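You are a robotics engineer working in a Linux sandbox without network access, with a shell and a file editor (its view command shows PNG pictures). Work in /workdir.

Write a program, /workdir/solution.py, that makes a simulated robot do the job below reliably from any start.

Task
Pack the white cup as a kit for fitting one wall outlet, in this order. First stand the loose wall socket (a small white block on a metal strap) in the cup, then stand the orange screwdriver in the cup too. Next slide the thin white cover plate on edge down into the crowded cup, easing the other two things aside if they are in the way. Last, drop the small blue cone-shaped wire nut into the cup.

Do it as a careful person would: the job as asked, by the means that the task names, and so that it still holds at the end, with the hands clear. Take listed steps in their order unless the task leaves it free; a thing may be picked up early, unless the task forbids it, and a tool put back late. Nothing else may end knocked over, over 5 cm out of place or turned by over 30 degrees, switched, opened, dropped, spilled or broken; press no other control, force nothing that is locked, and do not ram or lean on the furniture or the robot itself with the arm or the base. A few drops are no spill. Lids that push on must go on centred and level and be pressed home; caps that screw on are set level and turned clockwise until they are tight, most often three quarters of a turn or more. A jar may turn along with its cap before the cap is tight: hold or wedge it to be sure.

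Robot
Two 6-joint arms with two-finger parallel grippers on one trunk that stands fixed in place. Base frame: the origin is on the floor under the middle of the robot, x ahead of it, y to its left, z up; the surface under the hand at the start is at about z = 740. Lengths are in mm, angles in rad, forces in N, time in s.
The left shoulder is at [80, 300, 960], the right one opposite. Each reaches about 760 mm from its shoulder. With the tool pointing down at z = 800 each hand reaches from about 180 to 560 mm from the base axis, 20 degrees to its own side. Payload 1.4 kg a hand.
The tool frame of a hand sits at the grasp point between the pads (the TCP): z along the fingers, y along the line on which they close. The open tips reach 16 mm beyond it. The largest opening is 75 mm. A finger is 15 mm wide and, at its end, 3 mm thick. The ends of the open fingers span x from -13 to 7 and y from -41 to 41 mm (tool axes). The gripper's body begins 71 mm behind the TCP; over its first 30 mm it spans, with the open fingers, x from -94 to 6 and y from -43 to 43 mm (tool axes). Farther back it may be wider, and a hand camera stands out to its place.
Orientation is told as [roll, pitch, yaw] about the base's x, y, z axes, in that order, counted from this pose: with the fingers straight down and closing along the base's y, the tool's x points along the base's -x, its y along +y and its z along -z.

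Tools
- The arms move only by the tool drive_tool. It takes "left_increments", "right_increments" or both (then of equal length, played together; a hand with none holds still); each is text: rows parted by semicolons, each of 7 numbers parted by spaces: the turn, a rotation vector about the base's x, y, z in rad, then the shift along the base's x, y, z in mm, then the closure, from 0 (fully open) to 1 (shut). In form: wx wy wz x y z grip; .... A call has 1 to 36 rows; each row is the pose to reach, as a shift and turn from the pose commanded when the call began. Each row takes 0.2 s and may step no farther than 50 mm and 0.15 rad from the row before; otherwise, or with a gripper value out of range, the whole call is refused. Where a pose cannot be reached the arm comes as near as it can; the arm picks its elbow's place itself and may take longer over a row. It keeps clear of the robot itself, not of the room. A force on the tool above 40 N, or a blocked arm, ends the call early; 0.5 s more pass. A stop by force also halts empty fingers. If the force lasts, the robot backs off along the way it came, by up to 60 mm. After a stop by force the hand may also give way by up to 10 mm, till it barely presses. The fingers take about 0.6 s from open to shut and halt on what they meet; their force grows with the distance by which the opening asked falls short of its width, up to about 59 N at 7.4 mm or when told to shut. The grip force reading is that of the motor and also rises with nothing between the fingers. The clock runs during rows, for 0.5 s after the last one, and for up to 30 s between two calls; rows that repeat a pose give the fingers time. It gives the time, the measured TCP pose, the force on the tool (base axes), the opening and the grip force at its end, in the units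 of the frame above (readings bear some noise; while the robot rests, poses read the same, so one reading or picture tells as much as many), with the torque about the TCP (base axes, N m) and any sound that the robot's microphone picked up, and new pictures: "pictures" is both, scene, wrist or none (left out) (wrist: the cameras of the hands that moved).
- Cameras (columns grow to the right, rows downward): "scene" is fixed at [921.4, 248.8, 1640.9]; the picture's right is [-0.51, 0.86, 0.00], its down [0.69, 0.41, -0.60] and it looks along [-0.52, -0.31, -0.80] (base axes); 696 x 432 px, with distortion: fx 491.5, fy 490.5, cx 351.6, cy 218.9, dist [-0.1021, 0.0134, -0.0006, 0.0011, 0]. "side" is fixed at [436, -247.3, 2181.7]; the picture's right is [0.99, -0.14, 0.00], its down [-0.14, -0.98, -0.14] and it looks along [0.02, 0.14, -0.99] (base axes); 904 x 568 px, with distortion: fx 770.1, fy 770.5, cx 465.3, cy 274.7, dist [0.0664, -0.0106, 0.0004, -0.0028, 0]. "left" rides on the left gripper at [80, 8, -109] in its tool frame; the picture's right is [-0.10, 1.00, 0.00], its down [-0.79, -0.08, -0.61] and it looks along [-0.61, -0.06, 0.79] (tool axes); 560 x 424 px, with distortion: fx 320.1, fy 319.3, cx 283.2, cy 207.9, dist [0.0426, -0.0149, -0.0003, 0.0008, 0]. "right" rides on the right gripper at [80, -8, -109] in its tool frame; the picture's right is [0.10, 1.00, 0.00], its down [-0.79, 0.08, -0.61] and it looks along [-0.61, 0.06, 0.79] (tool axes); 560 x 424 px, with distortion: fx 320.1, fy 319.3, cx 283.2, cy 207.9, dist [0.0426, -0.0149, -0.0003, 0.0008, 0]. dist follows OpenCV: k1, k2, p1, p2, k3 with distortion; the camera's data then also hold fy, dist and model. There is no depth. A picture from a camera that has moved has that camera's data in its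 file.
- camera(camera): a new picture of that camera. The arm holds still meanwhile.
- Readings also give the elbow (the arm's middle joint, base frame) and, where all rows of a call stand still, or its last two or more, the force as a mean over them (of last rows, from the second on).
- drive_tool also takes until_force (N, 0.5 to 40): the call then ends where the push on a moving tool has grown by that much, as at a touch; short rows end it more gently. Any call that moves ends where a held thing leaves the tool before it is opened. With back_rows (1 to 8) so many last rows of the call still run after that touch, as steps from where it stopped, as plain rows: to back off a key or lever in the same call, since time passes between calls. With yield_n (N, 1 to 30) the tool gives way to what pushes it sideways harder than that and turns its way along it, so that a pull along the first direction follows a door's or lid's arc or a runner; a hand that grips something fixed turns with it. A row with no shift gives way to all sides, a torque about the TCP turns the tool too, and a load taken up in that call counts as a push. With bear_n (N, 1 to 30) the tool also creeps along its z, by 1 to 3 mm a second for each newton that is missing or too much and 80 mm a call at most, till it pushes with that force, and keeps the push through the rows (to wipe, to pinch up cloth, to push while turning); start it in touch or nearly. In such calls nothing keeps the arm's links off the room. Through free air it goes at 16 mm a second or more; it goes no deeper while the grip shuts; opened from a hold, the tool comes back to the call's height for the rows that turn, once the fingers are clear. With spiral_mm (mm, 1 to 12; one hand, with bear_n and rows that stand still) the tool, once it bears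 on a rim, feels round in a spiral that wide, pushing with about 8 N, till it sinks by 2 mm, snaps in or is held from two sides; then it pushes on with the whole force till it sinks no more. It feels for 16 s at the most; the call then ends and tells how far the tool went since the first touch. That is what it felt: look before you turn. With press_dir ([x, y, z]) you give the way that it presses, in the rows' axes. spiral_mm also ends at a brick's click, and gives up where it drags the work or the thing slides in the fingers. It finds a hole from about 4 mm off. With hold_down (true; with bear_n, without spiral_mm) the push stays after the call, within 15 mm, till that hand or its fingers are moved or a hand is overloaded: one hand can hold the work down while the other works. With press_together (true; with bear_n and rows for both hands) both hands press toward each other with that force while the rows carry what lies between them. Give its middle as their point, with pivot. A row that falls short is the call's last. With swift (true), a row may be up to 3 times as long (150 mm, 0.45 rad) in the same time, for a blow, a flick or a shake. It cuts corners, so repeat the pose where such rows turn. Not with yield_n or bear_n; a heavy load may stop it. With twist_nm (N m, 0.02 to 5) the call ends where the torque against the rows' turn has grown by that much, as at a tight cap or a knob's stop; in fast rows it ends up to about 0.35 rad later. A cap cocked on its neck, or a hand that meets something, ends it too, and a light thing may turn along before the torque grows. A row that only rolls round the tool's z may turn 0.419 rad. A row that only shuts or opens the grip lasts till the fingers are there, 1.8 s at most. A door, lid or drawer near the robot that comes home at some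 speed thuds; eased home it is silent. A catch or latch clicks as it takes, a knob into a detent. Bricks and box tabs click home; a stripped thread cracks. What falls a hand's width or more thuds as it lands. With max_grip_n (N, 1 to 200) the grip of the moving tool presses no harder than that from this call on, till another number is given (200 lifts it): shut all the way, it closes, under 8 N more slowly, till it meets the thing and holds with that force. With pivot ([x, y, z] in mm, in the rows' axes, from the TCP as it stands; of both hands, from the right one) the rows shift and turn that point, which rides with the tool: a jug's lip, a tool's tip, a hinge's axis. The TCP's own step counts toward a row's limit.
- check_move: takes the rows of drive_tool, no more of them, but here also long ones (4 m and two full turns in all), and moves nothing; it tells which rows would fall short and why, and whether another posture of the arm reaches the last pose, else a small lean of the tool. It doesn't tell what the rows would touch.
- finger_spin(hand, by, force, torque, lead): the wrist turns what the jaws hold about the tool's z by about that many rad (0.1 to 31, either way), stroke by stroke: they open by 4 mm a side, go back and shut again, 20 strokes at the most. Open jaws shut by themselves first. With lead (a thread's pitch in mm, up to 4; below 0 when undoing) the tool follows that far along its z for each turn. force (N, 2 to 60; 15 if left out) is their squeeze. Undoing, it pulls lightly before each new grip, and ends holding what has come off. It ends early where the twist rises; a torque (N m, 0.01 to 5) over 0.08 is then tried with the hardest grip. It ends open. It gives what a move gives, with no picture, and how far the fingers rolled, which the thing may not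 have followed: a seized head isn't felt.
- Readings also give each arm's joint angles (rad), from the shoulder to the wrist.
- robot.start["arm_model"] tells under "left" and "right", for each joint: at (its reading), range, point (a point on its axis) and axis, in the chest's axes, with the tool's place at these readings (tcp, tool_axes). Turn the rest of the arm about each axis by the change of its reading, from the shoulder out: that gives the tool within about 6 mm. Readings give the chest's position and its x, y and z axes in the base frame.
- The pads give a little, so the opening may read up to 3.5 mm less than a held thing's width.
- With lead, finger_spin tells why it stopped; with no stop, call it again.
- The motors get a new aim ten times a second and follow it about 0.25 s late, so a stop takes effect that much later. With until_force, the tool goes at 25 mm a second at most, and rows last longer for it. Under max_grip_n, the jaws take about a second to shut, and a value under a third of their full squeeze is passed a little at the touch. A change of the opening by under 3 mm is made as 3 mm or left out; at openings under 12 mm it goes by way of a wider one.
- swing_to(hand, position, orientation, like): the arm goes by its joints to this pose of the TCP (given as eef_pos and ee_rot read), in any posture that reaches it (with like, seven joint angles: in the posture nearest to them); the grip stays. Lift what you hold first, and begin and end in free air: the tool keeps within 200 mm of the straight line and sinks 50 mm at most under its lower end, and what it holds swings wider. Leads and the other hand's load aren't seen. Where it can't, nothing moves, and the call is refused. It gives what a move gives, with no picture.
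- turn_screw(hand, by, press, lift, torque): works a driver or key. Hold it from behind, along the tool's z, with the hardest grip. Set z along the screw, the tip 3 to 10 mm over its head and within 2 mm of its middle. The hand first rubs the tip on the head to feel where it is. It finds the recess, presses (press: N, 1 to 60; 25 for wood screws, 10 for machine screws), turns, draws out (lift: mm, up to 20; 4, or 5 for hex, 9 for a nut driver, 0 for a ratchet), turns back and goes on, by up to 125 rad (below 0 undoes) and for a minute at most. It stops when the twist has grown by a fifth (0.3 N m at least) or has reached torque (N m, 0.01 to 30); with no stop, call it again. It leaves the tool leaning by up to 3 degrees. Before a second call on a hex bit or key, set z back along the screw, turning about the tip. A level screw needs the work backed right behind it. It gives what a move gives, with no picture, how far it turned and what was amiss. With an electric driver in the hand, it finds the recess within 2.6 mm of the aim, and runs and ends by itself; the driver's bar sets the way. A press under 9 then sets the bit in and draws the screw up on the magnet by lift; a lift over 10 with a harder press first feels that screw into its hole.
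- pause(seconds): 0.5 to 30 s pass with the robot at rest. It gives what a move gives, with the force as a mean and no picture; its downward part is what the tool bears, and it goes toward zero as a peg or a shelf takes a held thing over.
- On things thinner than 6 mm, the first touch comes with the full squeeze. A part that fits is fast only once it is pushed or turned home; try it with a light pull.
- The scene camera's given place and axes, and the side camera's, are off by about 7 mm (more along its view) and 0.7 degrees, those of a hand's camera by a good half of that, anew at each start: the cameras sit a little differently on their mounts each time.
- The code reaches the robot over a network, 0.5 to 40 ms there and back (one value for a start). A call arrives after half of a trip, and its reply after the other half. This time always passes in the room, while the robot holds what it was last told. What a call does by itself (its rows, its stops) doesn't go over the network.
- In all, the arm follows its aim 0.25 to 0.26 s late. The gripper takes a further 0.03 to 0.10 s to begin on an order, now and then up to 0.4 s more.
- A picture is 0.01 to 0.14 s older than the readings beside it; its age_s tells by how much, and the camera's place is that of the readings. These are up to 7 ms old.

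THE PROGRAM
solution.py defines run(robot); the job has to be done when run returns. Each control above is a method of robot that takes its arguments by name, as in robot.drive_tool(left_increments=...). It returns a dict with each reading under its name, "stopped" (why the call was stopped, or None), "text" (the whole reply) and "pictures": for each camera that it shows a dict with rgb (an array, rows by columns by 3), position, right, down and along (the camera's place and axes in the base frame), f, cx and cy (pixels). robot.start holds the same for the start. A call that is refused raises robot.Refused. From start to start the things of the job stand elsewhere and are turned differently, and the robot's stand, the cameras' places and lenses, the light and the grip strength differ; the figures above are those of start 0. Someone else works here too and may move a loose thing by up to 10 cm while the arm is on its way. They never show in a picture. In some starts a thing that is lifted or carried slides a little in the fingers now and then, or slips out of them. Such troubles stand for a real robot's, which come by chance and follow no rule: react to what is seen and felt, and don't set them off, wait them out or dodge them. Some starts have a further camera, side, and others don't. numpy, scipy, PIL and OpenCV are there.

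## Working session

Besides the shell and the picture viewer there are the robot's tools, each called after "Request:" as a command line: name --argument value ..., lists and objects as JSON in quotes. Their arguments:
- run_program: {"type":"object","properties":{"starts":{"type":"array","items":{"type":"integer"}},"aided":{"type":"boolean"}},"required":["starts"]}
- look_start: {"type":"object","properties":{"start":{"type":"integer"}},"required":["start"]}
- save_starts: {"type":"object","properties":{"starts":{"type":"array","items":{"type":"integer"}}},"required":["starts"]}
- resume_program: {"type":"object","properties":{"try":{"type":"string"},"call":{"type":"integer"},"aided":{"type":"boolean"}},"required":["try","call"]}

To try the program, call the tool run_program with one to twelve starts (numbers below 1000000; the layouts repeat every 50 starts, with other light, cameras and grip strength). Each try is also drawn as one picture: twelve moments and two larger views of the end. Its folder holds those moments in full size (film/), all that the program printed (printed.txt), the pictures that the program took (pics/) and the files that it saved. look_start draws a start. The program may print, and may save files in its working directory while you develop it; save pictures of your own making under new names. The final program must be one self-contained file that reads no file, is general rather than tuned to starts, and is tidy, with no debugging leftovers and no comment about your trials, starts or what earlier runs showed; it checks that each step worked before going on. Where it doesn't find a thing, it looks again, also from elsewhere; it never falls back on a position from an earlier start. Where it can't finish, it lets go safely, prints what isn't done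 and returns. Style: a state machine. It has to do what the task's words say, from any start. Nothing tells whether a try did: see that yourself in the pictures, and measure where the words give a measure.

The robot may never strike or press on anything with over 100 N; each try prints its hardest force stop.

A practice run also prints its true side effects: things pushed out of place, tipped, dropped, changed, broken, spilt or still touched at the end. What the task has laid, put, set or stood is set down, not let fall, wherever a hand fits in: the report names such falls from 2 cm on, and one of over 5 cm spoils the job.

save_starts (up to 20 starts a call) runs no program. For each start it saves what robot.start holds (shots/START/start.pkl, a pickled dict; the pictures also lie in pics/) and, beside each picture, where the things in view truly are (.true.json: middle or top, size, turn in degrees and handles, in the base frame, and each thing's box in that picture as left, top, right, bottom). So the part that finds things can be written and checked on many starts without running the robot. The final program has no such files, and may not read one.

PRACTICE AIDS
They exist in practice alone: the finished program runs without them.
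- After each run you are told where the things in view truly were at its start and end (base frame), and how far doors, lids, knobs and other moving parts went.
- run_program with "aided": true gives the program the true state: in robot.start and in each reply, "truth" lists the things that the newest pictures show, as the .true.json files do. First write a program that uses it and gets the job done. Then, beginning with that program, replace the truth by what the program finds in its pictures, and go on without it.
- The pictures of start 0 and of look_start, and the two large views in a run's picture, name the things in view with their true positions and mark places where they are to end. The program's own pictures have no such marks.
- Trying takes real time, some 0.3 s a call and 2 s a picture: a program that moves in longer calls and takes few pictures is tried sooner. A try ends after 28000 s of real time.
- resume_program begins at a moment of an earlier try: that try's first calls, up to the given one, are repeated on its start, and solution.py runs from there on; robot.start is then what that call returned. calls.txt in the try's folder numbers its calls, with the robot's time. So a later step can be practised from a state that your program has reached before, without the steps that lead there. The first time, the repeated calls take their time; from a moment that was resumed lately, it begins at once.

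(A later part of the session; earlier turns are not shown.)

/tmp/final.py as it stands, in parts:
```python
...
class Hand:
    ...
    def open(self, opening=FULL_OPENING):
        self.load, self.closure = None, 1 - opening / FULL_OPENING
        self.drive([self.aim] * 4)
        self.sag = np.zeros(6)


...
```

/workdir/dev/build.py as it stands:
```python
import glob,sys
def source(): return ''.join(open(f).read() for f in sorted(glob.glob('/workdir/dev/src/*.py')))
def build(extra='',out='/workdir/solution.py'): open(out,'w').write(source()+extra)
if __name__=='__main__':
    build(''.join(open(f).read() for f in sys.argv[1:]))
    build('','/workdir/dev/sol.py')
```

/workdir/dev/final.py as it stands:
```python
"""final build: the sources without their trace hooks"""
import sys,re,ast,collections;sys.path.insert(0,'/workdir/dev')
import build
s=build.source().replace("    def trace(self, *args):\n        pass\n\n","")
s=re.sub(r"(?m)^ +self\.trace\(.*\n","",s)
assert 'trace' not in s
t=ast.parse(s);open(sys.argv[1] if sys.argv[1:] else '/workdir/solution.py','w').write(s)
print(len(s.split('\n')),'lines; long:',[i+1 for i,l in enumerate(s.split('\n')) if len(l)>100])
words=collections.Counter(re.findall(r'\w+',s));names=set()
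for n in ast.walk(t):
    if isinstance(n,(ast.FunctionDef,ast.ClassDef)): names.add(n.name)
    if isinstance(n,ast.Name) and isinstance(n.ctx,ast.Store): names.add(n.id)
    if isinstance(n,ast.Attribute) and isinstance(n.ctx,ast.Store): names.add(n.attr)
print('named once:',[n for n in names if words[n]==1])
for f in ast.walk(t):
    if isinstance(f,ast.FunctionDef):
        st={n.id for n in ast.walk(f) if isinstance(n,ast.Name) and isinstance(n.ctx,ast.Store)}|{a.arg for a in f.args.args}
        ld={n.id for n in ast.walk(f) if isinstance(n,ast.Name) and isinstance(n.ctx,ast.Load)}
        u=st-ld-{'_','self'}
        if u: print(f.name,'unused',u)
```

```bash
cd /workdir; grep -v "see \|watch\|hover\|at grasp\|h119\|h103" runs/071_start6090/trace.txt | cut -c1-200 | tail -52; ls runs/071_start6090/film
```

```text
      #40 h48 foot [ 0  0 60] mid [ -3   1 117] cup err [-4.2  0.2]  | pla [-14   1 119] t88 | scr [  5 -20  96] t103 h[ 17 -46 145] b-65 | soc [ 5  0 37] t50
129   228s ease_aside plate
Setback: something was in the way of the plate
130   230s recover plate
132   240s carry plate
137   248s align plate
139   251s carry plate
143   259s align plate
148   267s slide_plate plate
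      #68 h75 foot [-10  -1  75] mid [-10   0 132] cup err [0.9 2. ]  | pla [-10   2 133] t90 | scr [  8 -20  95] t106 h[ 21 -44 144] b-61 | soc [ 5 -1 37] t51
      #70 h48 foot [-3 -1 57] mid [ -5  -1 114] cup err [-3.5  1.6]  | pla [-14   1 116] t89 | scr [  9 -19  94] t108 h[ 24 -43 143] b-59 | soc [ 6 -1 37] t51
159   280s ease_aside plate
Setback: something was in the way of the plate
160   282s recover plate
162   292s carry plate
166   299s align plate
174   310s slide_plate plate
      #90 h75 foot [-10  -2  76] mid [-10  -1 133] cup err [1.9 2.3]  | pla [-10   1 132] t90 | scr [  9 -19  94] t110 h[ 25 -42 143] b-57 | soc [ 5 -1 38] t51
      #92 h48 foot [-4  0 55] mid [ -6   0 112] cup err [-4.   2.3]  | pla [-15   0 111] t90 | scr [ 11 -19  93] t115 h[ 28 -40 143] b-52 | soc [ 7 -2 38] t52
      #93 h25 foot [ 8  0 54] mid [  1   0 110] cup err [-8.4  1.9]  | pla [-15   0 110] t91 | scr [ 12 -18  93] t117 h[ 31 -39 142] b-48 | soc [ 6 -2 38] t52
182   322s ease_aside plate
Setback: something was in the way of the plate
183   326s recover plate
185   337s carry plate
190   344s align plate
192   348s carry plate
195   354s align plate
199   362s slide_plate plate
      #120 h75 foot [-9 -1 73] mid [ -9  -1 130] cup err [0.8 2.4]  | pla [ -9   1 131] t90 | scr [ 13 -18  93] t118 h[ 32 -38 142] b-46 | soc [ 7 -2 39] t53
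      #121 h48 foot [-5 -1 53] mid [ -6  -1 110] cup err [-5.9  1.8]  | pla [-14   1 110] t90 | scr [ 12 -18  92] t118 h[ 30 -38 142] b-48 | soc [ 6 -2 39] t53
      #122 h25 foot [ 7 -1 52] mid [  1   0 109] cup err [-14.8   1.1]  | pla [-17   0 109] t93 | scr [ 13 -18  92] t119 h[ 31 -37 142] b-48 | soc [ 7 -3 39] t53
211   377s ease_aside plate
211   377s leave_plate plate
      #123 down foot [ 7  1 53] mid [  1   1 110] cup err [-14.8   1.1]  | pla [-17   0 109] t93 | scr [ 13 -18  92] t119 h[ 32 -38 142] b-46 | soc [ 7 -3 39] t53
215   383s inspect plate
      #128 inspect 0.30/0.30 mid [ 9.  2. 57.] lean [9. 6.] cup err [-0.2 -0.7]  | pla [-17   0 109] t93 | scr [ 13 -18  92] t119 h[ 31 -37 142] b-48 | soc [ 7 -3 39] t53
217   389s survey plate
220   394s locate nut
222   400s choose nut
      #133 choose 1.40 ('left', array([9., 0., 8.]), 125) None
222   400s approach nut
224   402s grasp nut
      #142 gripped 13.0 20.2
232   411s carry nut
235   415s align nut
243   426s drop_nut nut
      #159 down foot [-23   6 179] mid [-23   6 179] cup err [2.3 1.2]  | nut [-17   7 180] t28 | pla [-19  -1 108] t95 | scr [ 14 -19  92] t119 h[ 32 -38 142] b-46 | soc [ 7 -3 39] t54
251   435s inspect nut
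      #164 inspect None cup err [ 2.  -0.5]  | nut [ 1  9 65] t44 | pla [-18  -1 108] t94 | scr [ 15 -17  92] t119 h[ 34 -35 141] b-43 | soc [ 7 -3 39] t54
253   438s survey nut
256   443s finish 
The plate is in the cup, but 52 mm short of its floor.
00_76s.png
01_98s.png
02_118s.png
03_141s.png
04_166s.png
05_198s.png
06_221s.png
07_265s.png
08_313s.png
09_370s.png
10_415s.png
11_443s.png
```

View /workdir/runs/071_start6090/film.png

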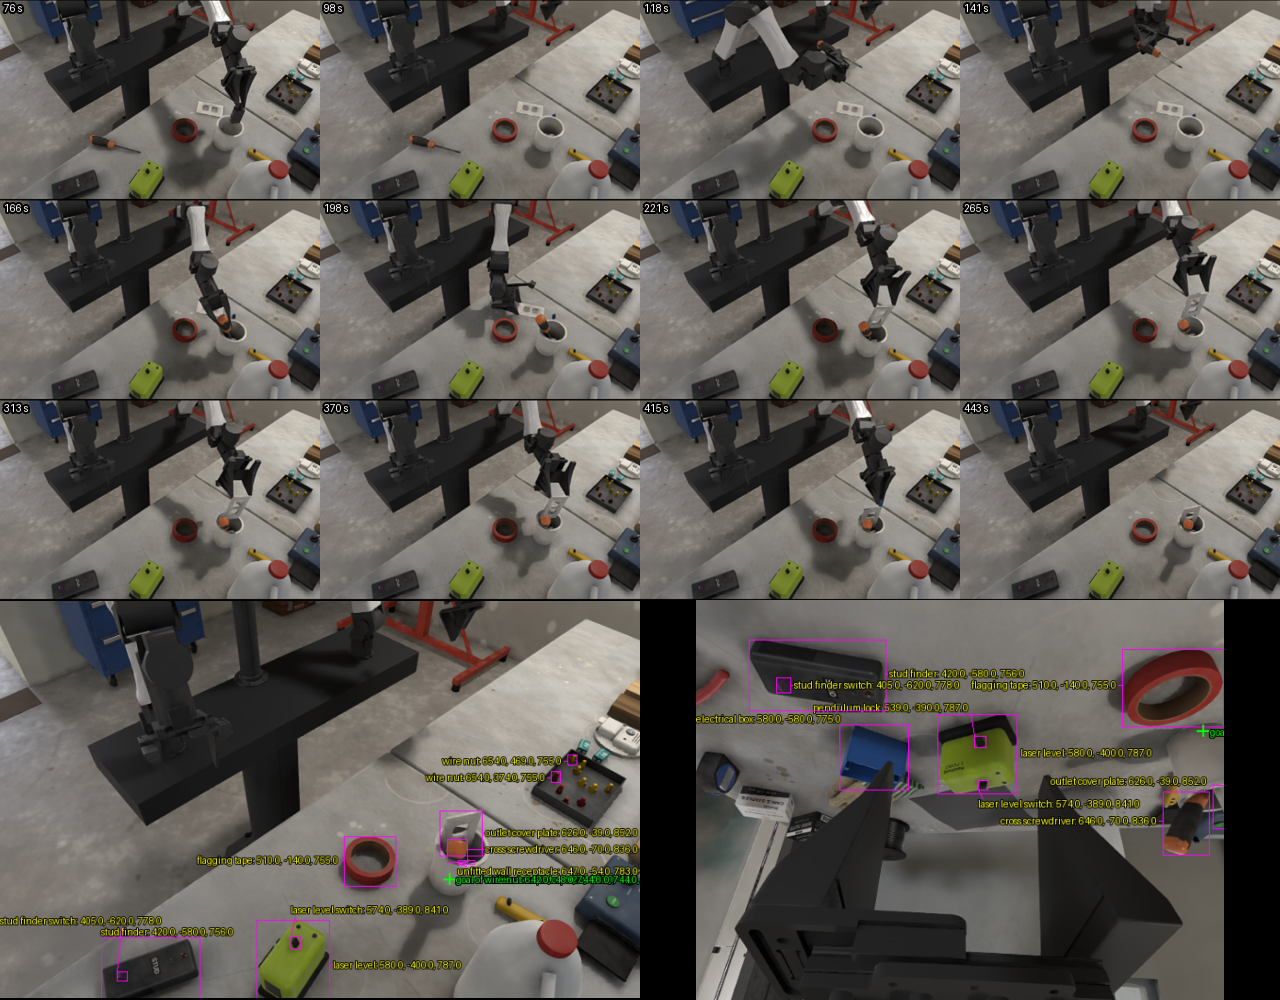

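```bash
cd /workdir; python3 dev/final.py; cp solution.py dev/final_072.py; mkdir -p dev/src_072; cp dev/src/*.py dev/src_072/; diff dev/final_057.py solution.py; python3 -c "import ast;ast.parse(open('/workdir/solution.py').read())"
```

```text
2157 lines; long: []
named once: ['__sub__', '__add__', '__matmul__']
plate_outline unused {'eye'}
socket_outline unused {'eye'}
41c41
<     """A search of the whole bench did not find a thing."""
---
>     """A thing was not found on the whole bench, or lies where no hand can get at it."""
1342c1342
< NUT_SLANTS = [125, 115, 105, 95, 85, 75, 133, 65, 55]
---
> NUT_SLANTS = [125, 115, 105, 95, 85, 75, 133, 65, 55, 138]
1345c1345,1346
<     Grip('screwdriver', [-59], [76, 72, 80, 84], tips=2.5, opening=56, width=32, force=45),
---
>     Grip('screwdriver', [-59], [76, 72, 80, 84], tips=2.5, opening=56, width=30.5, force=45,
>          slack=6),
1463,1471c1464,1481
< def meeting(load, grasp):
<     """A pose between the arms where the left hand can take a load over from the right hand."""
<     def reach(thing):
<         return min(inverse('right', thing @ load.pose.inverse())[1],
<                    *(inverse('left', thing @ grasp @ Pose([0, 0, -back]))[1] for back in (0, 70)))
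< 
<     return max((Pose([x, 0, 1010], about_z(yaw * DEG) @ about_y(tip * DEG) @ about_x(math.pi / 2))
<                 for x in (380, 400, 420) for tip in range(0, 181, 15) for yaw in (-15, 0, 15)),
<                key=reach)
---
> def meeting(hand, grasp, blocks, near_edge):
>     """Where the left hand can take over the right hand's load, low and well over the table."""
>     load = hand.load
> 
>     def worth(thing):
>         tools = [('right', thing @ load.pose.inverse()), ('left', thing @ grasp),
>                  ('left', thing @ grasp @ BACK)]
>         least = min(inverse(side, tool)[1] for side, tool in tools) / 0.2
>         if least > 0:
>             least = min(least, hand_gap(blocks, tools[0][1], hand.opening, load) / 35,
>                         *(hand_gap(blocks, tool, FULL_OPENING) / 35 for _, tool in tools[1:]))
>         return min(least, 1) + 0.1 * least - norm(thing.p - best_place) / 400
> 
>     best_place = np.array([min(near_edge + 150, 520), 0, TABLE + 205])
>     places = best_place + lattice((0, -35, -70), (0, -50), (0, 35, 70))
>     return max((Pose(place, about_z(yaw * DEG) @ about_y(tip * DEG) @ about_x(math.pi / 2))
>                 for place, tip, yaw in itertools.product(places, range(0, 181, 15), (-15, 0, 15))),
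>                key=worth)
1477a1488
> MAX_EASINGS = 3
1504a1516,1517
>         self.easings = 0            # how often something has been in the plate's way
>         self.proud = 0.0            # how far over the cup's floor the plate had to be left
1785c1798
<             raise Trouble(f'no hand can get at the {name}')
---
>             raise Missing(f'no hand can get at the {name}')
1899c1912
<         thing = meeting(right.load, grasp)
---
>         thing = meeting(right, grasp, self.blocks(), self.near_edge)
1937c1950
<                 return Pose(frame @ foot - axes @ load.pose.p, axes)
---
>                 return Pose(frame @ (foot + UP * self.proud) - axes @ load.pose.p, axes)
1982,1983c1995,1996
<     def let_go(self, opening, *way_out):
<         """Open the left hand, and leave by shifts given as (back along the fingers, up)."""
---
>     def let_go(self, openings, *way_out):
>         """Open the left hand by stages, and leave by shifts (back along the fingers, up)."""
1987c2000,2001
<         hand.open(opening)
---
>         for opening in openings:
>             hand.open(opening)
2001c2015
<         return self.let_go(30, (10, 22), (60, 50))
---
>         return self.let_go([21.5, 25, 30], (10, 22), (60, 50))
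2011c2025
<         return self.let_go(FULL_OPENING, (40, 0), (80, 10))
---
>         return self.let_go([FULL_OPENING], (40, 0), (80, 10))
2023a2038,2040
>         return self.leave_plate
> 
>     def leave_plate(self):
2025c2042
<         return self.let_go(FULL_OPENING, (20, 4), (70, 25))
---
>         return self.let_go([FULL_OPENING], (20, 4), (70, 25))
2028c2045,2048
<         """Ease what stops the plate toward the far wall, and draw the plate out to try again."""
---
>         """Ease what stops the plate toward the far wall, and draw the plate out to try again.
> 
>         What has not given way after a few tries is jammed, and more would only push the cup off.
>         """
2029a2050,2053
>         self.easings += 1
>         if self.easings > MAX_EASINGS and foot[2] < 55:
>             self.proud = foot[2]
>             return self.leave_plate
2039c2063
<         return self.let_go(34, (15, 15), (70, 30))
---
>         return self.let_go([34], (15, 15), (70, 30))
2123,2124c2147,2152
<         print('Not seen to be packed: ' + ', '.join(self.todo) if self.todo
<               else 'The cup is packed.')
---
>         if self.proud:
>             print(f'The plate is in the cup, but {self.proud:.0f} mm short of its floor.')
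>         if self.todo:
>             print('Not seen to be packed: ' + ', '.join(self.todo))
>         elif not self.proud:
>             print('The cup is packed.')
```

Request:
run_program --starts '[9001,9056,9111,9166,9221,9277,9332,9387,9442,9498]'

```text
start 9001: the program ran to its end; ended at 375 s after 203 calls; force stops 0; side effects: none; picture: runs/072_start9001/film.png
truly, at the start (base frame, mm): unfitted wall receptacle middle [572.0, 374.0, 752.0], turned -114.0 degrees; wash cup top [617.0, 90.0, 744.0], turned 139.0 degrees; cross screwdriver middle [479.0, -243.0, 755.0], turned -73.0 degrees; outlet cover plate middle [398.0, 94.0, 743.0], turned -116.0 degrees; wire nut middle [375.0, 205.0, 752.0], turned 46.0 degrees; laser level switch middle [624.0, -389.0, 841.0], turned to -0.0 degrees (shut 0.0, open 44.0); laser level middle [630.0, -400.0, 787.0], turned -75.0 degrees; flagging tape middle [510.0, -60.0, 755.0], turned -90.0 degrees; stud finder middle [470.0, -580.0, 756.0], turned 70.0 degrees; electrical box middle [630.0, -580.0, 775.0], turned -40.0 degrees; nine-volt battery middle [700.0, 550.0, 748.0], turned -77.0 degrees
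truly, at the end (base frame, mm): unfitted wall receptacle middle [641.0, 81.0, 795.0], turned 70.0 degrees; wash cup top [623.0, 88.0, 744.0], turned 143.0 degrees; cross screwdriver middle [638.0, 99.0, 832.0], turned -113.0 degrees; outlet cover plate middle [611.0, 93.0, 801.0], turned 66.0 degrees; wire nut middle [629.0, 65.0, 750.0], turned 85.0 degrees; pendulum lock middle [589.0, -390.0, 787.0], turned to -0.0 degrees (shut 0.0, open 44.0); laser level switch middle [624.0, -389.0, 841.0], turned to -0.0 degrees (shut 0.0, open 44.0); stud finder middle [470.0, -580.0, 756.0], turned 70.0 degrees; stud finder switch middle [455.0, -620.0, 778.0], turned to -0.0 degrees (shut 0.0, open 44.0); laser level middle [630.0, -400.0, 787.0], turned -75.0 degrees; flagging tape middle [510.0, -60.0, 755.0], turned -90.0 degrees
truly, parts that move: laser level switch turns from 0 (shut) to 44 (open) degrees: -0 at the start, -0 to -0 on the way, -0 at the end; voltage pen switch turns from 0 (shut) to 44 (open) degrees: -0 at the start, -0 to -0 on the way, -0 at the end; print button slides from 0 (shut) to 3 (open) mm: -0 at the start, -0 to -0 on the way, -0 at the end; label dial turns from 0 (shut) to 120 (open) degrees: 0 at the start, 0 to 0 on the way, 0 at the end; pendulum lock turns from 0 (shut) to 44 (open) degrees: -0 at the start, -0 to -0 on the way, -0 at the end; stud finder switch turns from 0 (shut) to 44 (open) degrees: -0 at the start, -0 to -0 on the way, -0 at the end
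Setback: the socket slipped out of the left hand
The cup is packed.

start 9056: the program ran to its end; ended at 346 s after 191 calls; force stops 0; side effects: none; picture: runs/072_start9056/film.png
truly, at the start (base frame, mm): unfitted wall receptacle middle [495.0, 473.0, 752.0], turned -60.0 degrees; wash cup top [536.0, 234.0, 744.0], turned 60.0 degrees; cross screwdriver middle [517.0, -177.0, 755.0], turned -113.0 degrees; outlet cover plate middle [370.0, 183.0, 743.0], turned -147.0 degrees; wire nut middle [372.0, 381.0, 752.0], turned -89.0 degrees; brush cup middle [536.0, 234.0, 795.0], turned 60.0 degrees; pendulum lock middle [539.0, -390.0, 787.0], turned to -0.0 degrees (shut 0.0, open 44.0); laser level switch middle [574.0, -389.0, 841.0], turned to -0.0 degrees (shut 0.0, open 44.0); laser level middle [580.0, -400.0, 787.0], turned -75.0 degrees; flagging tape middle [460.0, 36.0, 755.0], turned -90.0 degrees; wire nut middle [654.0, 374.0, 755.0], turned -97.0 degrees; stud finder middle [420.0, -580.0, 756.0], turned 70.0 degrees; wire nut middle [682.0, 342.0, 755.0], turned -87.0 degrees; stud finder switch middle [405.0, -620.0, 778.0], turned to -0.0 degrees (shut 0.0, open 44.0); wire nut middle [654.0, 469.0, 755.0], turned -180.0 degrees; wire nut middle [710.0, 311.0, 755.0], turned -171.0 degrees
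truly, at the end (base frame, mm): unfitted wall receptacle middle [560.0, 224.0, 795.0], turned -104.0 degrees; wash cup top [539.0, 231.0, 744.0], turned 64.0 degrees; cross screwdriver middle [552.0, 245.0, 833.0], turned -102.0 degrees; outlet cover plate middle [527.0, 233.0, 801.0], turned -101.0 degrees; wire nut middle [517.0, 239.0, 750.0], turned -91.0 degrees; laser level switch middle [574.0, -389.0, 841.0], turned to -0.0 degrees (shut 0.0, open 44.0); pendulum lock middle [539.0, -390.0, 787.0], turned to -0.0 degrees (shut 0.0, open 44.0); brush cup middle [539.0, 231.0, 795.0], turned 64.0 degrees; stud finder middle [420.0, -580.0, 756.0], turned 70.0 degrees; laser level middle [580.0, -400.0, 787.0], turned -75.0 degrees; stud finder switch middle [405.0, -620.0, 778.0], turned to -0.0 degrees (shut 0.0, open 44.0); electrical box middle [580.0, -580.0, 775.0], turned -40.0 degrees; wire nut middle [654.0, 374.0, 755.0], turned -97.0 degrees; flagging tape middle [460.0, 36.0, 755.0], turned -90.0 degrees; wire nut middle [654.0, 469.0, 755.0], turned -180.0 degrees
truly, parts that move: pendulum lock turns from 0 (shut) to 44 (open) degrees: -0 at the start, -0 to -0 on the way, -0 at the end; laser level switch turns from 0 (shut) to 44 (open) degrees: -0 at the start, -0 to -0 on the way, -0 at the end; stud finder switch turns from 0 (shut) to 44 (open) degrees: -0 at the start, -0 to -0 on the way, -0 at the end; battery cover turns from 0 (shut) to 110 (open) degrees: -0 at the start, -0 to -0 on the way, -0 at the end; voltage pen switch turns from 0 (shut) to 44 (open) degrees: -0 at the start, -0 to -0 on the way, -0 at the end
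The cup is packed.

start 9111: the program ran to its end; ended at 364 s after 194 calls; force stops 0; side effects: none; picture: runs/072_start9111/film.png
truly, at the start (base frame, mm): unfitted wall receptacle middle [460.0, 399.0, 752.0], turned -172.0 degrees; wash cup top [653.0, 136.0, 744.0], turned 118.0 degrees; cross screwdriver middle [378.0, -304.0, 755.0], turned -50.0 degrees; outlet cover plate middle [357.0, 64.0, 743.0], turned -90.0 degrees; wire nut middle [319.0, 318.0, 752.0], turned 135.0 degrees; pendulum lock middle [539.0, -340.0, 787.0], turned to -0.0 degrees (shut 0.0, open 44.0); laser level switch middle [574.0, -339.0, 841.0], turned to -0.0 degrees (shut 0.0, open 44.0); laser level middle [580.0, -350.0, 787.0], turned -75.0 degrees; stud finder middle [420.0, -530.0, 756.0], turned 70.0 degrees; flagging tape middle [460.0, -34.0, 755.0], turned -90.0 degrees; wire nut middle [654.0, 424.0, 755.0], turned -97.0 degrees; electrical box middle [580.0, -530.0, 775.0], turned -40.0 degrees; brush cup middle [653.0, 136.0, 795.0], turned 118.0 degrees; wire nut middle [682.0, 392.0, 755.0], turned -87.0 degrees; wire nut middle [710.0, 361.0, 755.0], turned -171.0 degrees; wire nut middle [654.0, 519.0, 755.0], turned -180.0 degrees
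truly, at the end (base frame, mm): unfitted wall receptacle middle [677.0, 129.0, 796.0], turned 76.0 degrees; wash cup top [655.0, 134.0, 744.0], turned 121.0 degrees; cross screwdriver middle [668.0, 147.0, 833.0], turned -107.0 degrees; outlet cover plate middle [644.0, 139.0, 801.0], turned -110.0 degrees; laser level switch middle [574.0, -339.0, 841.0], turned to -0.0 degrees (shut 0.0, open 44.0); pendulum lock middle [539.0, -340.0, 787.0], turned to -0.0 degrees (shut 0.0, open 44.0); stud finder middle [420.0, -530.0, 756.0], turned 70.0 degrees; stud finder switch middle [405.0, -570.0, 778.0], turned to -0.0 degrees (shut 0.0, open 44.0); laser level middle [580.0, -350.0, 787.0], turned -75.0 degrees; electrical box middle [580.0, -530.0, 775.0], turned -40.0 degrees; flagging tape middle [460.0, -34.0, 755.0], turned -90.0 degrees; wire nut middle [654.0, 424.0, 755.0], turned -97.0 degrees
truly, parts that move: pendulum lock turns from 0 (shut) to 44 (open) degrees: -0 at the start, -0 to -0 on the way, -0 at the end; laser level switch turns from 0 (shut) to 44 (open) degrees: -0 at the start, -0 to -0 on the way, -0 at the end; stud finder switch turns from 0 (shut) to 44 (open) degrees: -0 at the start, -0 to -0 on the way, -0 at the end; voltage pen switch turns from 0 (shut) to 44 (open) degrees: -0 at the start, -0 to -0 on the way, -0 at the end; print button slides from 0 (shut) to 3 (open) mm: -0 at the start, -0 to -0 on the way, -0 at the end; label dial turns from 0 (shut) to 120 (open) degrees: 0 at the start, 0 to 0 on the way, 0 at the end
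Setback: the left arm was stopped: stopped in row 6 (left hand): the arm was blocked; the commanded pose is now the measured one
Setback: the left arm was stopped: stopped in row 1 (left hand): the arm was blocked; the commanded pose is now the measured one
The cup is packed.

start 9166: the program ran to its end; ended at 326 s after 169 calls; force stops 0; side effects: none; picture: runs/072_start9166/film.png
truly, at the start (base frame, mm): unfitted wall receptacle middle [424.0, 437.0, 752.0], turned -28.0 degrees; cross screwdriver middle [507.0, -173.0, 755.0], turned -83.0 degrees; outlet cover plate middle [451.0, 280.0, 743.0], turned -10.0 degrees; wire nut middle [502.0, 403.0, 752.0], turned -130.0 degrees; pendulum lock middle [589.0, -340.0, 787.0], turned to -0.0 degrees (shut 0.0, open 44.0); laser level switch middle [624.0, -339.0, 841.0], turned to -0.0 degrees (shut 0.0, open 44.0); laser level middle [630.0, -350.0, 787.0], turned -75.0 degrees; stud finder middle [470.0, -530.0, 756.0], turned 70.0 degrees; electrical box middle [630.0, -530.0, 775.0], turned -40.0 degrees; flagging tape middle [510.0, 57.0, 755.0], turned -90.0 degrees
truly, at the end (base frame, mm): unfitted wall receptacle middle [630.0, 354.0, 796.0], turned -89.0 degrees; wash cup top [607.0, 353.0, 744.0], turned -77.0 degrees; cross screwdriver middle [617.0, 340.0, 833.0], turned 98.0 degrees; outlet cover plate middle [595.0, 351.0, 801.0], turned 102.0 degrees; stud finder middle [470.0, -530.0, 756.0], turned 70.0 degrees; stud finder switch middle [455.0, -570.0, 778.0], turned to -0.0 degrees (shut 0.0, open 44.0); pendulum lock middle [589.0, -340.0, 787.0], turned to -0.0 degrees (shut 0.0, open 44.0); laser level switch middle [624.0, -339.0, 841.0],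 turned to -0.0 degrees (shut 0.0, open 44.0); brush cup middle [607.0, 353.0, 795.0], turned -77.0 degrees; laser level middle [630.0, -350.0, 787.0], turned -75.0 degrees; electrical box middle [630.0, -530.0, 775.0], turned -40.0 degrees
truly, parts that move: pendulum lock turns from 0 (shut) to 44 (open) degrees: -0 at the start, -0 to -0 on the way, -0 at the end; laser level switch turns from 0 (shut) to 44 (open) degrees: -0 at the start, -0 to -0 on the way, -0 at the end; voltage pen switch turns from 0 (shut) to 44 (open) degrees: -0 at the start, -0 to -0 on the way, -0 at the end; stud finder switch turns from 0 (shut) to 44 (open) degrees: -0 at the start, -0 to -0 on the way, -0 at the end
The cup is packed.

start 9221: the program ran to its end; ended at 272 s after 151 calls; force stops 0; side effects: none; picture: runs/072_start9221/film.png
truly, at the start (base frame, mm): unfitted wall receptacle middle [400.0, 292.0, 752.0], turned 1.0 degrees; wash cup top [578.0, -8.0, 744.0], turned -100.0 degrees; cross screwdriver middle [356.0, -317.0, 755.0], turned -23.0 degrees; outlet cover plate middle [382.0, 40.0, 743.0], turned -46.0 degrees; wire nut middle [284.0, 181.0, 752.0], turned -169.0 degrees; pendulum lock middle [489.0, -390.0, 787.0], turned to -0.0 degrees (shut 0.0, open 44.0); laser level middle [530.0, -400.0, 787.0], turned -75.0 degrees; flagging tape middle [453.0, -140.0, 755.0], turned -90.0 degrees; wire nut middle [604.0, 374.0, 755.0], turned -97.0 degrees; wire nut middle [632.0, 342.0, 755.0], turned -87.0 degrees; wire nut middle [660.0, 311.0, 755.0], turned -171.0 degrees; wire nut middle [632.0, 438.0, 755.0], turned -175.0 degrees; parts tray middle [660.0, 390.0, 754.0], turned -90.0 degrees; stud finder middle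 [370.0, -580.0, 756.0], turned 70.0 degrees; wire nut middle [660.0, 406.0, 755.0], turned -173.0 degrees; wire nut middle [632.0, 469.0, 755.0], turned -88.0 degrees
truly, at the end (base frame, mm): unfitted wall receptacle middle [607.0, -22.0, 795.0], turned 62.0 degrees; wash cup top [588.0, -12.0, 744.0], turned -97.0 degrees; cross screwdriver middle [605.0, -4.0, 833.0], turned -122.0 degrees; outlet cover plate middle [577.0, -5.0, 801.0], turned -122.0 degrees; laser level switch middle [524.0, -389.0, 841.0], turned to -0.0 degrees (shut 0.0, open 44.0); pendulum lock middle [489.0, -390.0, 787.0], turned to -0.0 degrees (shut 0.0, open 44.0); laser level middle [530.0, -400.0, 787.0], turned -75.0 degrees; stud finder middle [370.0, -580.0, 756.0], turned 70.0 degrees; stud finder switch middle [355.0, -620.0, 778.0], turned to -0.0 degrees (shut 0.0, open 44.0); flagging tape middle [453.0, -140.0, 755.0], turned -90.0 degrees; electrical box middle [530.0, -580.0, 775.0], turned -40.0 degrees; wire nut middle [604.0, 374.0, 755.0], turned -97.0 degrees; wire nut middle [604.0, 469.0, 755.0], turned -180.0 degrees; wire nut middle [632.0, 342.0, 755.0], turned -87.0 degrees; wire nut middle [632.0, 438.0, 755.0], turned -175.0 degrees; wire nut middle [632.0, 469.0, 755.0], turned -88.0 degrees
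truly, parts that move: pendulum lock turns from 0 (shut) to 44 (open) degrees: -0 at the start, -0 to -0 on the way, -0 at the end; laser level switch turns from 0 (shut) to 44 (open) degrees: -0 at the start, -0 to -0 on the way, -0 at the end; voltage pen switch turns from 0 (shut) to 44 (open) degrees: -0 at the start, -0 to -0 on the way, -0 at the end; print button slides from 0 (shut) to 3 (open) mm: -0 at the start, -0 to -0 on the way, -0 at the end; label dial turns from 0 (shut) to 120 (open) degrees: 0 at the start, 0 to 0 on the way, 0 at the end; stud finder switch turns from 0 (shut) to 44 (open) degrees: -0 at the start, -0 to -0 on the way, -0 at the end
The cup is packed.

start 9277: the program ran to its end; ended at 338 s after 198 calls; force stops 0; side effects: none; picture: runs/072_start9277/film.png
truly, at the start (base frame, mm): unfitted wall receptacle middle [339.0, 69.0, 752.0], turned -109.0 degrees; wash cup top [625.0, -124.0, 744.0], turned 64.0 degrees; cross screwdriver middle [393.0, -353.0, 755.0], turned -168.0 degrees; outlet cover plate middle [356.0, -87.0, 743.0], turned -6.0 degrees; wire nut middle [387.0, 165.0, 752.0], turned 116.0 degrees; flagging tape middle [460.0, -220.0, 755.0], turned -90.0 degrees; laser level switch middle [574.0, -389.0, 841.0], turned to -0.0 degrees (shut 0.0, open 44.0); laser level middle [580.0, -400.0, 787.0], turned -75.0 degrees; wire nut middle [654.0, 374.0, 755.0], turned -97.0 degrees; brush cup middle [625.0, -124.0, 795.0], turned 64.0 degrees; stud finder middle [420.0, -580.0, 756.0], turned 70.0 degrees; wire nut middle [682.0, 342.0, 755.0], turned -87.0 degrees; stud finder switch middle [405.0, -620.0, 778.0], turned to -0.0 degrees (shut 0.0, open 44.0); wire nut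 middle [654.0, 469.0, 755.0], turned -180.0 degrees; wire nut middle [710.0, 311.0, 755.0], turned -171.0 degrees; wire nut middle [682.0, 438.0, 755.0], turned -175.0 degrees
truly, at the end (base frame, mm): unfitted wall receptacle middle [650.0, -138.0, 796.0], turned -126.0 degrees; wash cup top [632.0, -127.0, 744.0], turned 65.0 degrees; cross screwdriver middle [649.0, -120.0, 833.0], turned -129.0 degrees; outlet cover plate middle [622.0, -119.0, 801.0], turned -131.0 degrees; wire nut middle [616.0, -153.0, 771.0], turned 172.0 degrees; laser level switch middle [574.0, -389.0, 841.0], turned to -0.0 degrees (shut 0.0, open 44.0); pendulum lock middle [539.0, -390.0, 787.0], turned to -0.0 degrees (shut 0.0, open 44.0); flagging tape middle [460.0, -220.0, 755.0], turned -90.0 degrees; stud finder middle [420.0, -580.0, 756.0], turned 70.0 degrees; laser level middle [580.0, -400.0, 787.0], turned -75.0 degrees; stud finder switch middle [405.0, -620.0, 778.0], turned to -0.0 degrees (shut 0.0, open 44.0); electrical box middle [580.0, -580.0, 775.0], turned -40.0 degrees; wire nut middle [654.0, 374.0, 755.0], turned -97.0 degrees; wire nut middle [654.0, 469.0, 755.0], turned -180.0 degrees
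truly, parts that move: laser level switch turns from 0 (shut) to 44 (open) degrees: -0 at the start, -0 to -0 on the way, -0 at the end; stud finder switch turns from 0 (shut) to 44 (open) degrees: -0 at the start, -0 to -0 on the way, -0 at the end; pendulum lock turns from 0 (shut) to 44 (open) degrees: -0 at the start, -0 to -0 on the way, -0 at the end; voltage pen switch turns from 0 (shut) to 44 (open) degrees: -0 at the start, -0 to -0 on the way, -0 at the end; print button slides from 0 (shut) to 3 (open) mm: -0 at the start, -0 to -0 on the way, -0 at the end; label dial turns from 0 (shut) to 120 (open) degrees: 0 at the start, 0 to 0 on the way, 0 at the end
The cup is packed.

start 9332: the program ran to its end; ended at 341 s after 188 calls; force stops 0; side effects: none; picture: runs/072_start9332/film.png
truly, at the start (base frame, mm): unfitted wall receptacle middle [539.0, 176.0, 752.0], turned 105.0 degrees; wash cup top [609.0, -64.0, 744.0], turned 119.0 degrees; cross screwdriver middle [377.0, -342.0, 755.0], turned -29.0 degrees; outlet cover plate middle [391.0, -4.0, 743.0], turned 97.0 degrees; wire nut middle [518.0, 42.0, 752.0], turned 65.0 degrees; flagging tape middle [460.0, -190.0, 755.0], turned -90.0 degrees; laser level switch middle [574.0, -389.0, 841.0], turned to -0.0 degrees (shut 0.0, open 44.0); laser level middle [580.0, -400.0, 787.0], turned -75.0 degrees; wire nut middle [654.0, 374.0, 755.0], turned -97.0 degrees; stud finder middle [420.0, -580.0, 756.0], turned 70.0 degrees; wire nut middle [682.0, 342.0, 755.0], turned -87.0 degrees; brush cup middle [609.0, -64.0, 795.0], turned 119.0 degrees; wire nut middle [654.0, 469.0, 755.0], turned -180.0 degrees; stud finder switch middle [405.0, -620.0, 778.0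], turned to -0.0 degrees (shut 0.0, open 44.0); wire nut middle [710.0, 311.0, 755.0], turned -171.0 degrees; wire nut middle [682.0, 438.0, 755.0], turned -175.0 degrees
truly, at the end (base frame, mm): unfitted wall receptacle middle [634.0, -80.0, 796.0], turned -128.0 degrees; wash cup top [616.0, -66.0, 744.0], turned 116.0 degrees; cross screwdriver middle [628.0, -58.0, 835.0], turned -134.0 degrees; outlet cover plate middle [609.0, -61.0, 801.0], turned -126.0 degrees; wire nut middle [607.0, -46.0, 750.0], turned 120.0 degrees; laser level switch middle [574.0, -389.0, 841.0], turned to -0.0 degrees (shut 0.0, open 44.0); pendulum lock middle [539.0, -390.0, 787.0], turned to -0.0 degrees (shut 0.0, open 44.0); flagging tape middle [460.0, -190.0, 755.0], turned -90.0 degrees; stud finder middle [420.0, -580.0, 756.0], turned 70.0 degrees; laser level middle [580.0, -400.0, 787.0], turned -75.0 degrees; stud finder switch middle [405.0, -620.0, 778.0], turned to -0.0 degrees (shut 0.0, open 44.0); electrical box middle [580.0, -580.0, 775.0], turned -40.0 degrees; wire nut middle [654.0, 374.0, 755.0], turned -97.0 degrees; wire nut middle [654.0, 469.0, 755.0], turned -180.0 degrees
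truly, parts that move: laser level switch turns from 0 (shut) to 44 (open) degrees: -0 at the start, -0 to -0 on the way, -0 at the end; stud finder switch turns from 0 (shut) to 44 (open) degrees: -0 at the start, -0 to -0 on the way, -0 at the end; pendulum lock turns from 0 (shut) to 44 (open) degrees: -0 at the start, -0 to -0 on the way, -0 at the end; voltage pen switch turns from 0 (shut) to 44 (open) degrees: -0 at the start, -0 to -0 on the way, -0 at the end; print button slides from 0 (shut) to 3 (open) mm: -0 at the start, -0 to -0 on the way, -0 at the end; label dial turns from 0 (shut) to 120 (open) degrees: 0 at the start, 0 to 0 on the way, 0 at the end
The cup is packed.

start 9387: the program ran to its end; ended at 75 s after 29 calls; force stops 0; side effects: none; picture: runs/072_start9387/film.png
truly, at the start (base frame, mm): unfitted wall receptacle middle [410.0, 219.0, 752.0], turned 93.0 degrees; wash cup top [509.0, 117.0, 744.0], turned -87.0 degrees; cross screwdriver middle [486.0, -282.0, 755.0], turned 8.0 degrees; outlet cover plate middle [332.0, -20.0, 743.0], turned 96.0 degrees; wire nut middle [354.0, 155.0, 752.0], turned -62.0 degrees; laser level switch middle [524.0, -389.0, 841.0], turned to -0.0 degrees (shut 0.0, open 44.0); laser level middle [530.0, -400.0, 787.0], turned -75.0 degrees; flagging tape middle [483.0, -140.0, 755.0], turned -90.0 degrees; brush cup middle [509.0, 117.0, 795.0], turned -87.0 degrees; wire nut middle [604.0, 374.0, 755.0], turned -97.0 degrees; wire nut middle [632.0, 342.0, 755.0], turned -87.0 degrees; wire nut middle [660.0, 311.0, 755.0], turned -171.0 degrees; wire nut middle [604.0, 469.0, 755.0], turned -180.0 degrees; wire nut middle [632.0, 438.0, 755.0], turned -175.0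 degrees; stud finder middle [370.0, -580.0, 756.0], turned 70.0 degrees; parts tray middle [660.0, 390.0, 754.0], turned -90.0 degrees
truly, at the end (base frame, mm): unfitted wall receptacle middle [483.0, 200.0, 752.0], turned 92.0 degrees; wash cup top [509.0, 117.0, 744.0], turned -87.0 degrees; cross screwdriver middle [486.0, -282.0, 755.0], turned 8.0 degrees; outlet cover plate middle [332.0, -20.0, 743.0], turned 96.0 degrees; wire nut middle [354.0, 155.0, 752.0], turned -62.0 degrees; laser level switch middle [524.0, -389.0, 841.0], turned to -0.0 degrees (shut 0.0, open 44.0); pendulum lock middle [489.0, -390.0, 787.0], turned to -0.0 degrees (shut 0.0, open 44.0); laser level middle [530.0, -400.0, 787.0], turned -75.0 degrees; stud finder middle [370.0, -580.0, 756.0], turned 70.0 degrees; stud finder switch middle [355.0, -620.0, 778.0], turned to -0.0 degrees (shut 0.0, open 44.0); flagging tape middle [483.0, -140.0, 755.0], turned -90.0 degrees; brush cup middle [509.0, 117.0, 795.0], turned -87.0 degrees; wire nut middle [604.0, 374.0, 755.0], turned -97.0 degrees; electrical box middle [530.0, -580.0, 775.0], turned -40.0 degrees; wire nut middle [604.0, 469.0, 755.0], turned -180.0 degrees; wire nut middle [632.0, 342.0, 755.0], turned -87.0 degrees
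truly, parts that move: laser level switch turns from 0 (shut) to 44 (open) degrees: -0 at the start, -0 to -0 on the way, -0 at the end; stud finder switch turns from 0 (shut) to 44 (open) degrees: -0 at the start, -0 to -0 on the way, -0 at the end; pendulum lock turns from 0 (shut) to 44 (open) degrees: -0 at the start, -0 to -0 on the way, -0 at the end; voltage pen switch turns from 0 (shut) to 44 (open) degrees: -0 at the start, -0 to -0 on the way, -0 at the end
Setback: the socket is not seen where it was
Setback: no hand can get at the socket
Setback: no hand can get at the socket
Setback: no hand can get at the socket
Setback: no hand can get at the socket
Not seen to be packed: socket, screwdriver, plate, nut

start 9442: the program ran to its end; ended at 286 s after 160 calls; force stops 0; side effects: none; picture: runs/072_start9442/film.png
truly, at the start (base frame, mm): unfitted wall receptacle middle [438.0, 357.0, 752.0], turned 26.0 degrees; wash cup top [594.0, 144.0, 744.0], turned 77.0 degrees; cross screwdriver middle [518.0, -203.0, 755.0], turned 65.0 degrees; outlet cover plate middle [391.0, 120.0, 743.0], turned 9.0 degrees; wire nut middle [544.0, 273.0, 752.0], turned -75.0 degrees; pendulum lock middle [539.0, -440.0, 787.0], turned to -0.0 degrees (shut 0.0, open 44.0); laser level switch middle [574.0, -439.0, 841.0], turned to -0.0 degrees (shut 0.0, open 44.0); laser level middle [580.0, -450.0, 787.0], turned -75.0 degrees; brush cup middle [594.0, 144.0, 795.0], turned 77.0 degrees; wire nut middle [654.0, 324.0, 755.0], turned -97.0 degrees; wire nut middle [654.0, 419.0, 755.0], turned -180.0 degrees; wire nut middle [682.0, 292.0, 755.0], turned -87.0 degrees; wire nut middle [682.0, 388.0, 755.0], turned -175.0 degrees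; flagging tape middle [460.0, -4.0, 755.0], turned -90.0 degrees; wire nut middle [682.0, 419.0, 755.0], turned -88.0 degrees; wire nut middle [710.0, 261.0, 755.0], turned -171.0 degrees
truly, at the end (base frame, mm): unfitted wall receptacle middle [621.0, 135.0, 796.0], turned -107.0 degrees; wash cup top [600.0, 141.0, 744.0], turned 76.0 degrees; cross screwdriver middle [607.0, 124.0, 833.0], turned 78.0 degrees; outlet cover plate middle [588.0, 143.0, 801.0], turned -102.0 degrees; wire nut middle [622.0, 159.0, 756.0], turned -65.0 degrees; laser level switch middle [574.0, -439.0, 841.0], turned to -0.0 degrees (shut 0.0, open 44.0); pendulum lock middle [539.0, -440.0, 787.0], turned to -0.0 degrees (shut 0.0, open 44.0); laser level middle [580.0, -450.0, 787.0], turned -75.0 degrees; stud finder middle [420.0, -630.0, 756.0], turned 70.0 degrees; stud finder switch middle [405.0, -670.0, 778.0], turned to -0.0 degrees (shut 0.0, open 44.0); brush cup middle [600.0, 141.0, 795.0], turned 76.0 degrees; wire nut middle [654.0, 324.0, 755.0], turned -97.0 degrees; wire nut middle [654.0, 419.0, 755.0], turned -180.0 degrees
truly, parts that move: pendulum lock turns from 0 (shut) to 44 (open) degrees: -0 at the start, -0 to -0 on the way, -0 at the end; laser level switch turns from 0 (shut) to 44 (open) degrees: -0 at the start, -0 to -0 on the way, -0 at the end; voltage pen switch turns from 0 (shut) to 44 (open) degrees: -0 at the start, -0 to -0 on the way, -0 at the end; battery cover turns from 0 (shut) to 110 (open) degrees: -0 at the start, -0 to -0 on the way, -0 at the end; print button slides from 0 (shut) to 3 (open) mm: -0 at the start, -0 to -0 on the way, -0 at the end; label dial turns from 0 (shut) to 120 (open) degrees: 0 at the start,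 0 to 0 on the way, 0 at the end; stud finder switch turns from 0 (shut) to 44 (open) degrees: -0 at the start, -0 to -0 on the way, -0 at the end
The cup is packed.

start 9498: the program ran to its end; ended at 311 s after 170 calls; force stops 0; side effects: none; picture: runs/072_start9498/film.png
truly, at the start (base frame, mm): unfitted wall receptacle middle [510.0, 240.0, 752.0], turned 5.0 degrees; wash cup top [505.0, 59.0, 744.0], turned 150.0 degrees; cross screwdriver middle [417.0, -284.0, 755.0], turned -27.0 degrees; outlet cover plate middle [362.0, 30.0, 743.0], turned 38.0 degrees; wire nut middle [340.0, 148.0, 752.0], turned -13.0 degrees; pendulum lock middle [539.0, -340.0, 787.0], turned to -0.0 degrees (shut 0.0, open 44.0); laser level switch middle [574.0, -339.0, 841.0], turned to -0.0 degrees (shut 0.0, open 44.0); laser level middle [580.0, -350.0, 787.0], turned -75.0 degrees; flagging tape middle [460.0, -132.0, 755.0], turned -90.0 degrees; stud finder middle [420.0, -530.0, 756.0], turned 70.0 degrees; brush cup middle [505.0, 59.0, 795.0], turned 150.0 degrees; stud finder switch middle [405.0, -570.0, 778.0], turned to -0.0 degrees (shut 0.0, open 44.0); wire nut middle [654.0, 424.0, 755.0], turned -97.0 degrees; electrical box middle [580.0, -530.0, 775.0], turned -40.0 degrees; wire nut middle [682.0, 392.0, 755.0], turned -87.0 degrees; wire nut middle [710.0, 361.0, 755.0], turned -171.0 degrees
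truly, at the end (base frame, mm): unfitted wall receptacle middle [535.0, 47.0, 796.0], turned -114.0 degrees; wash cup top [514.0, 56.0, 744.0], turned 155.0 degrees; cross screwdriver middle [530.0, 65.0, 833.0], turned -120.0 degrees; outlet cover plate middle [503.0, 62.0, 801.0], turned 59.0 degrees; laser level switch middle [574.0, -339.0, 841.0], turned to -0.0 degrees (shut 0.0, open 44.0); stud finder middle [420.0, -530.0, 756.0], turned 70.0 degrees; stud finder switch middle [405.0, -570.0, 778.0], turned to -0.0 degrees (shut 0.0, open 44.0); pendulum lock middle [539.0, -340.0, 787.0], turned to -0.0 degrees (shut 0.0, open 44.0); laser level middle [580.0, -350.0, 787.0], turned -75.0 degrees; flagging tape middle [460.0, -132.0, 755.0], turned -90.0 degrees; electrical box middle [580.0, -530.0, 775.0], turned -40.0 degrees; brush cup middle [514.0, 56.0, 795.0], turned 155.0 degrees; wire nut middle [654.0, 424.0, 755.0], turned -97.0 degrees
truly, parts that move: pendulum lock turns from 0 (shut) to 44 (open) degrees: -0 at the start, -0 to -0 on the way, -0 at the end; laser level switch turns from 0 (shut) to 44 (open) degrees: -0 at the start, -0 to -0 on the way, -0 at the end; stud finder switch turns from 0 (shut) to 44 (open) degrees: -0 at the start, -0 to -0 on the way, -0 at the end; voltage pen switch turns from 0 (shut) to 44 (open) degrees: -0 at the start, -0 to -0 on the way, -0 at the end
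The cup is packed.
```

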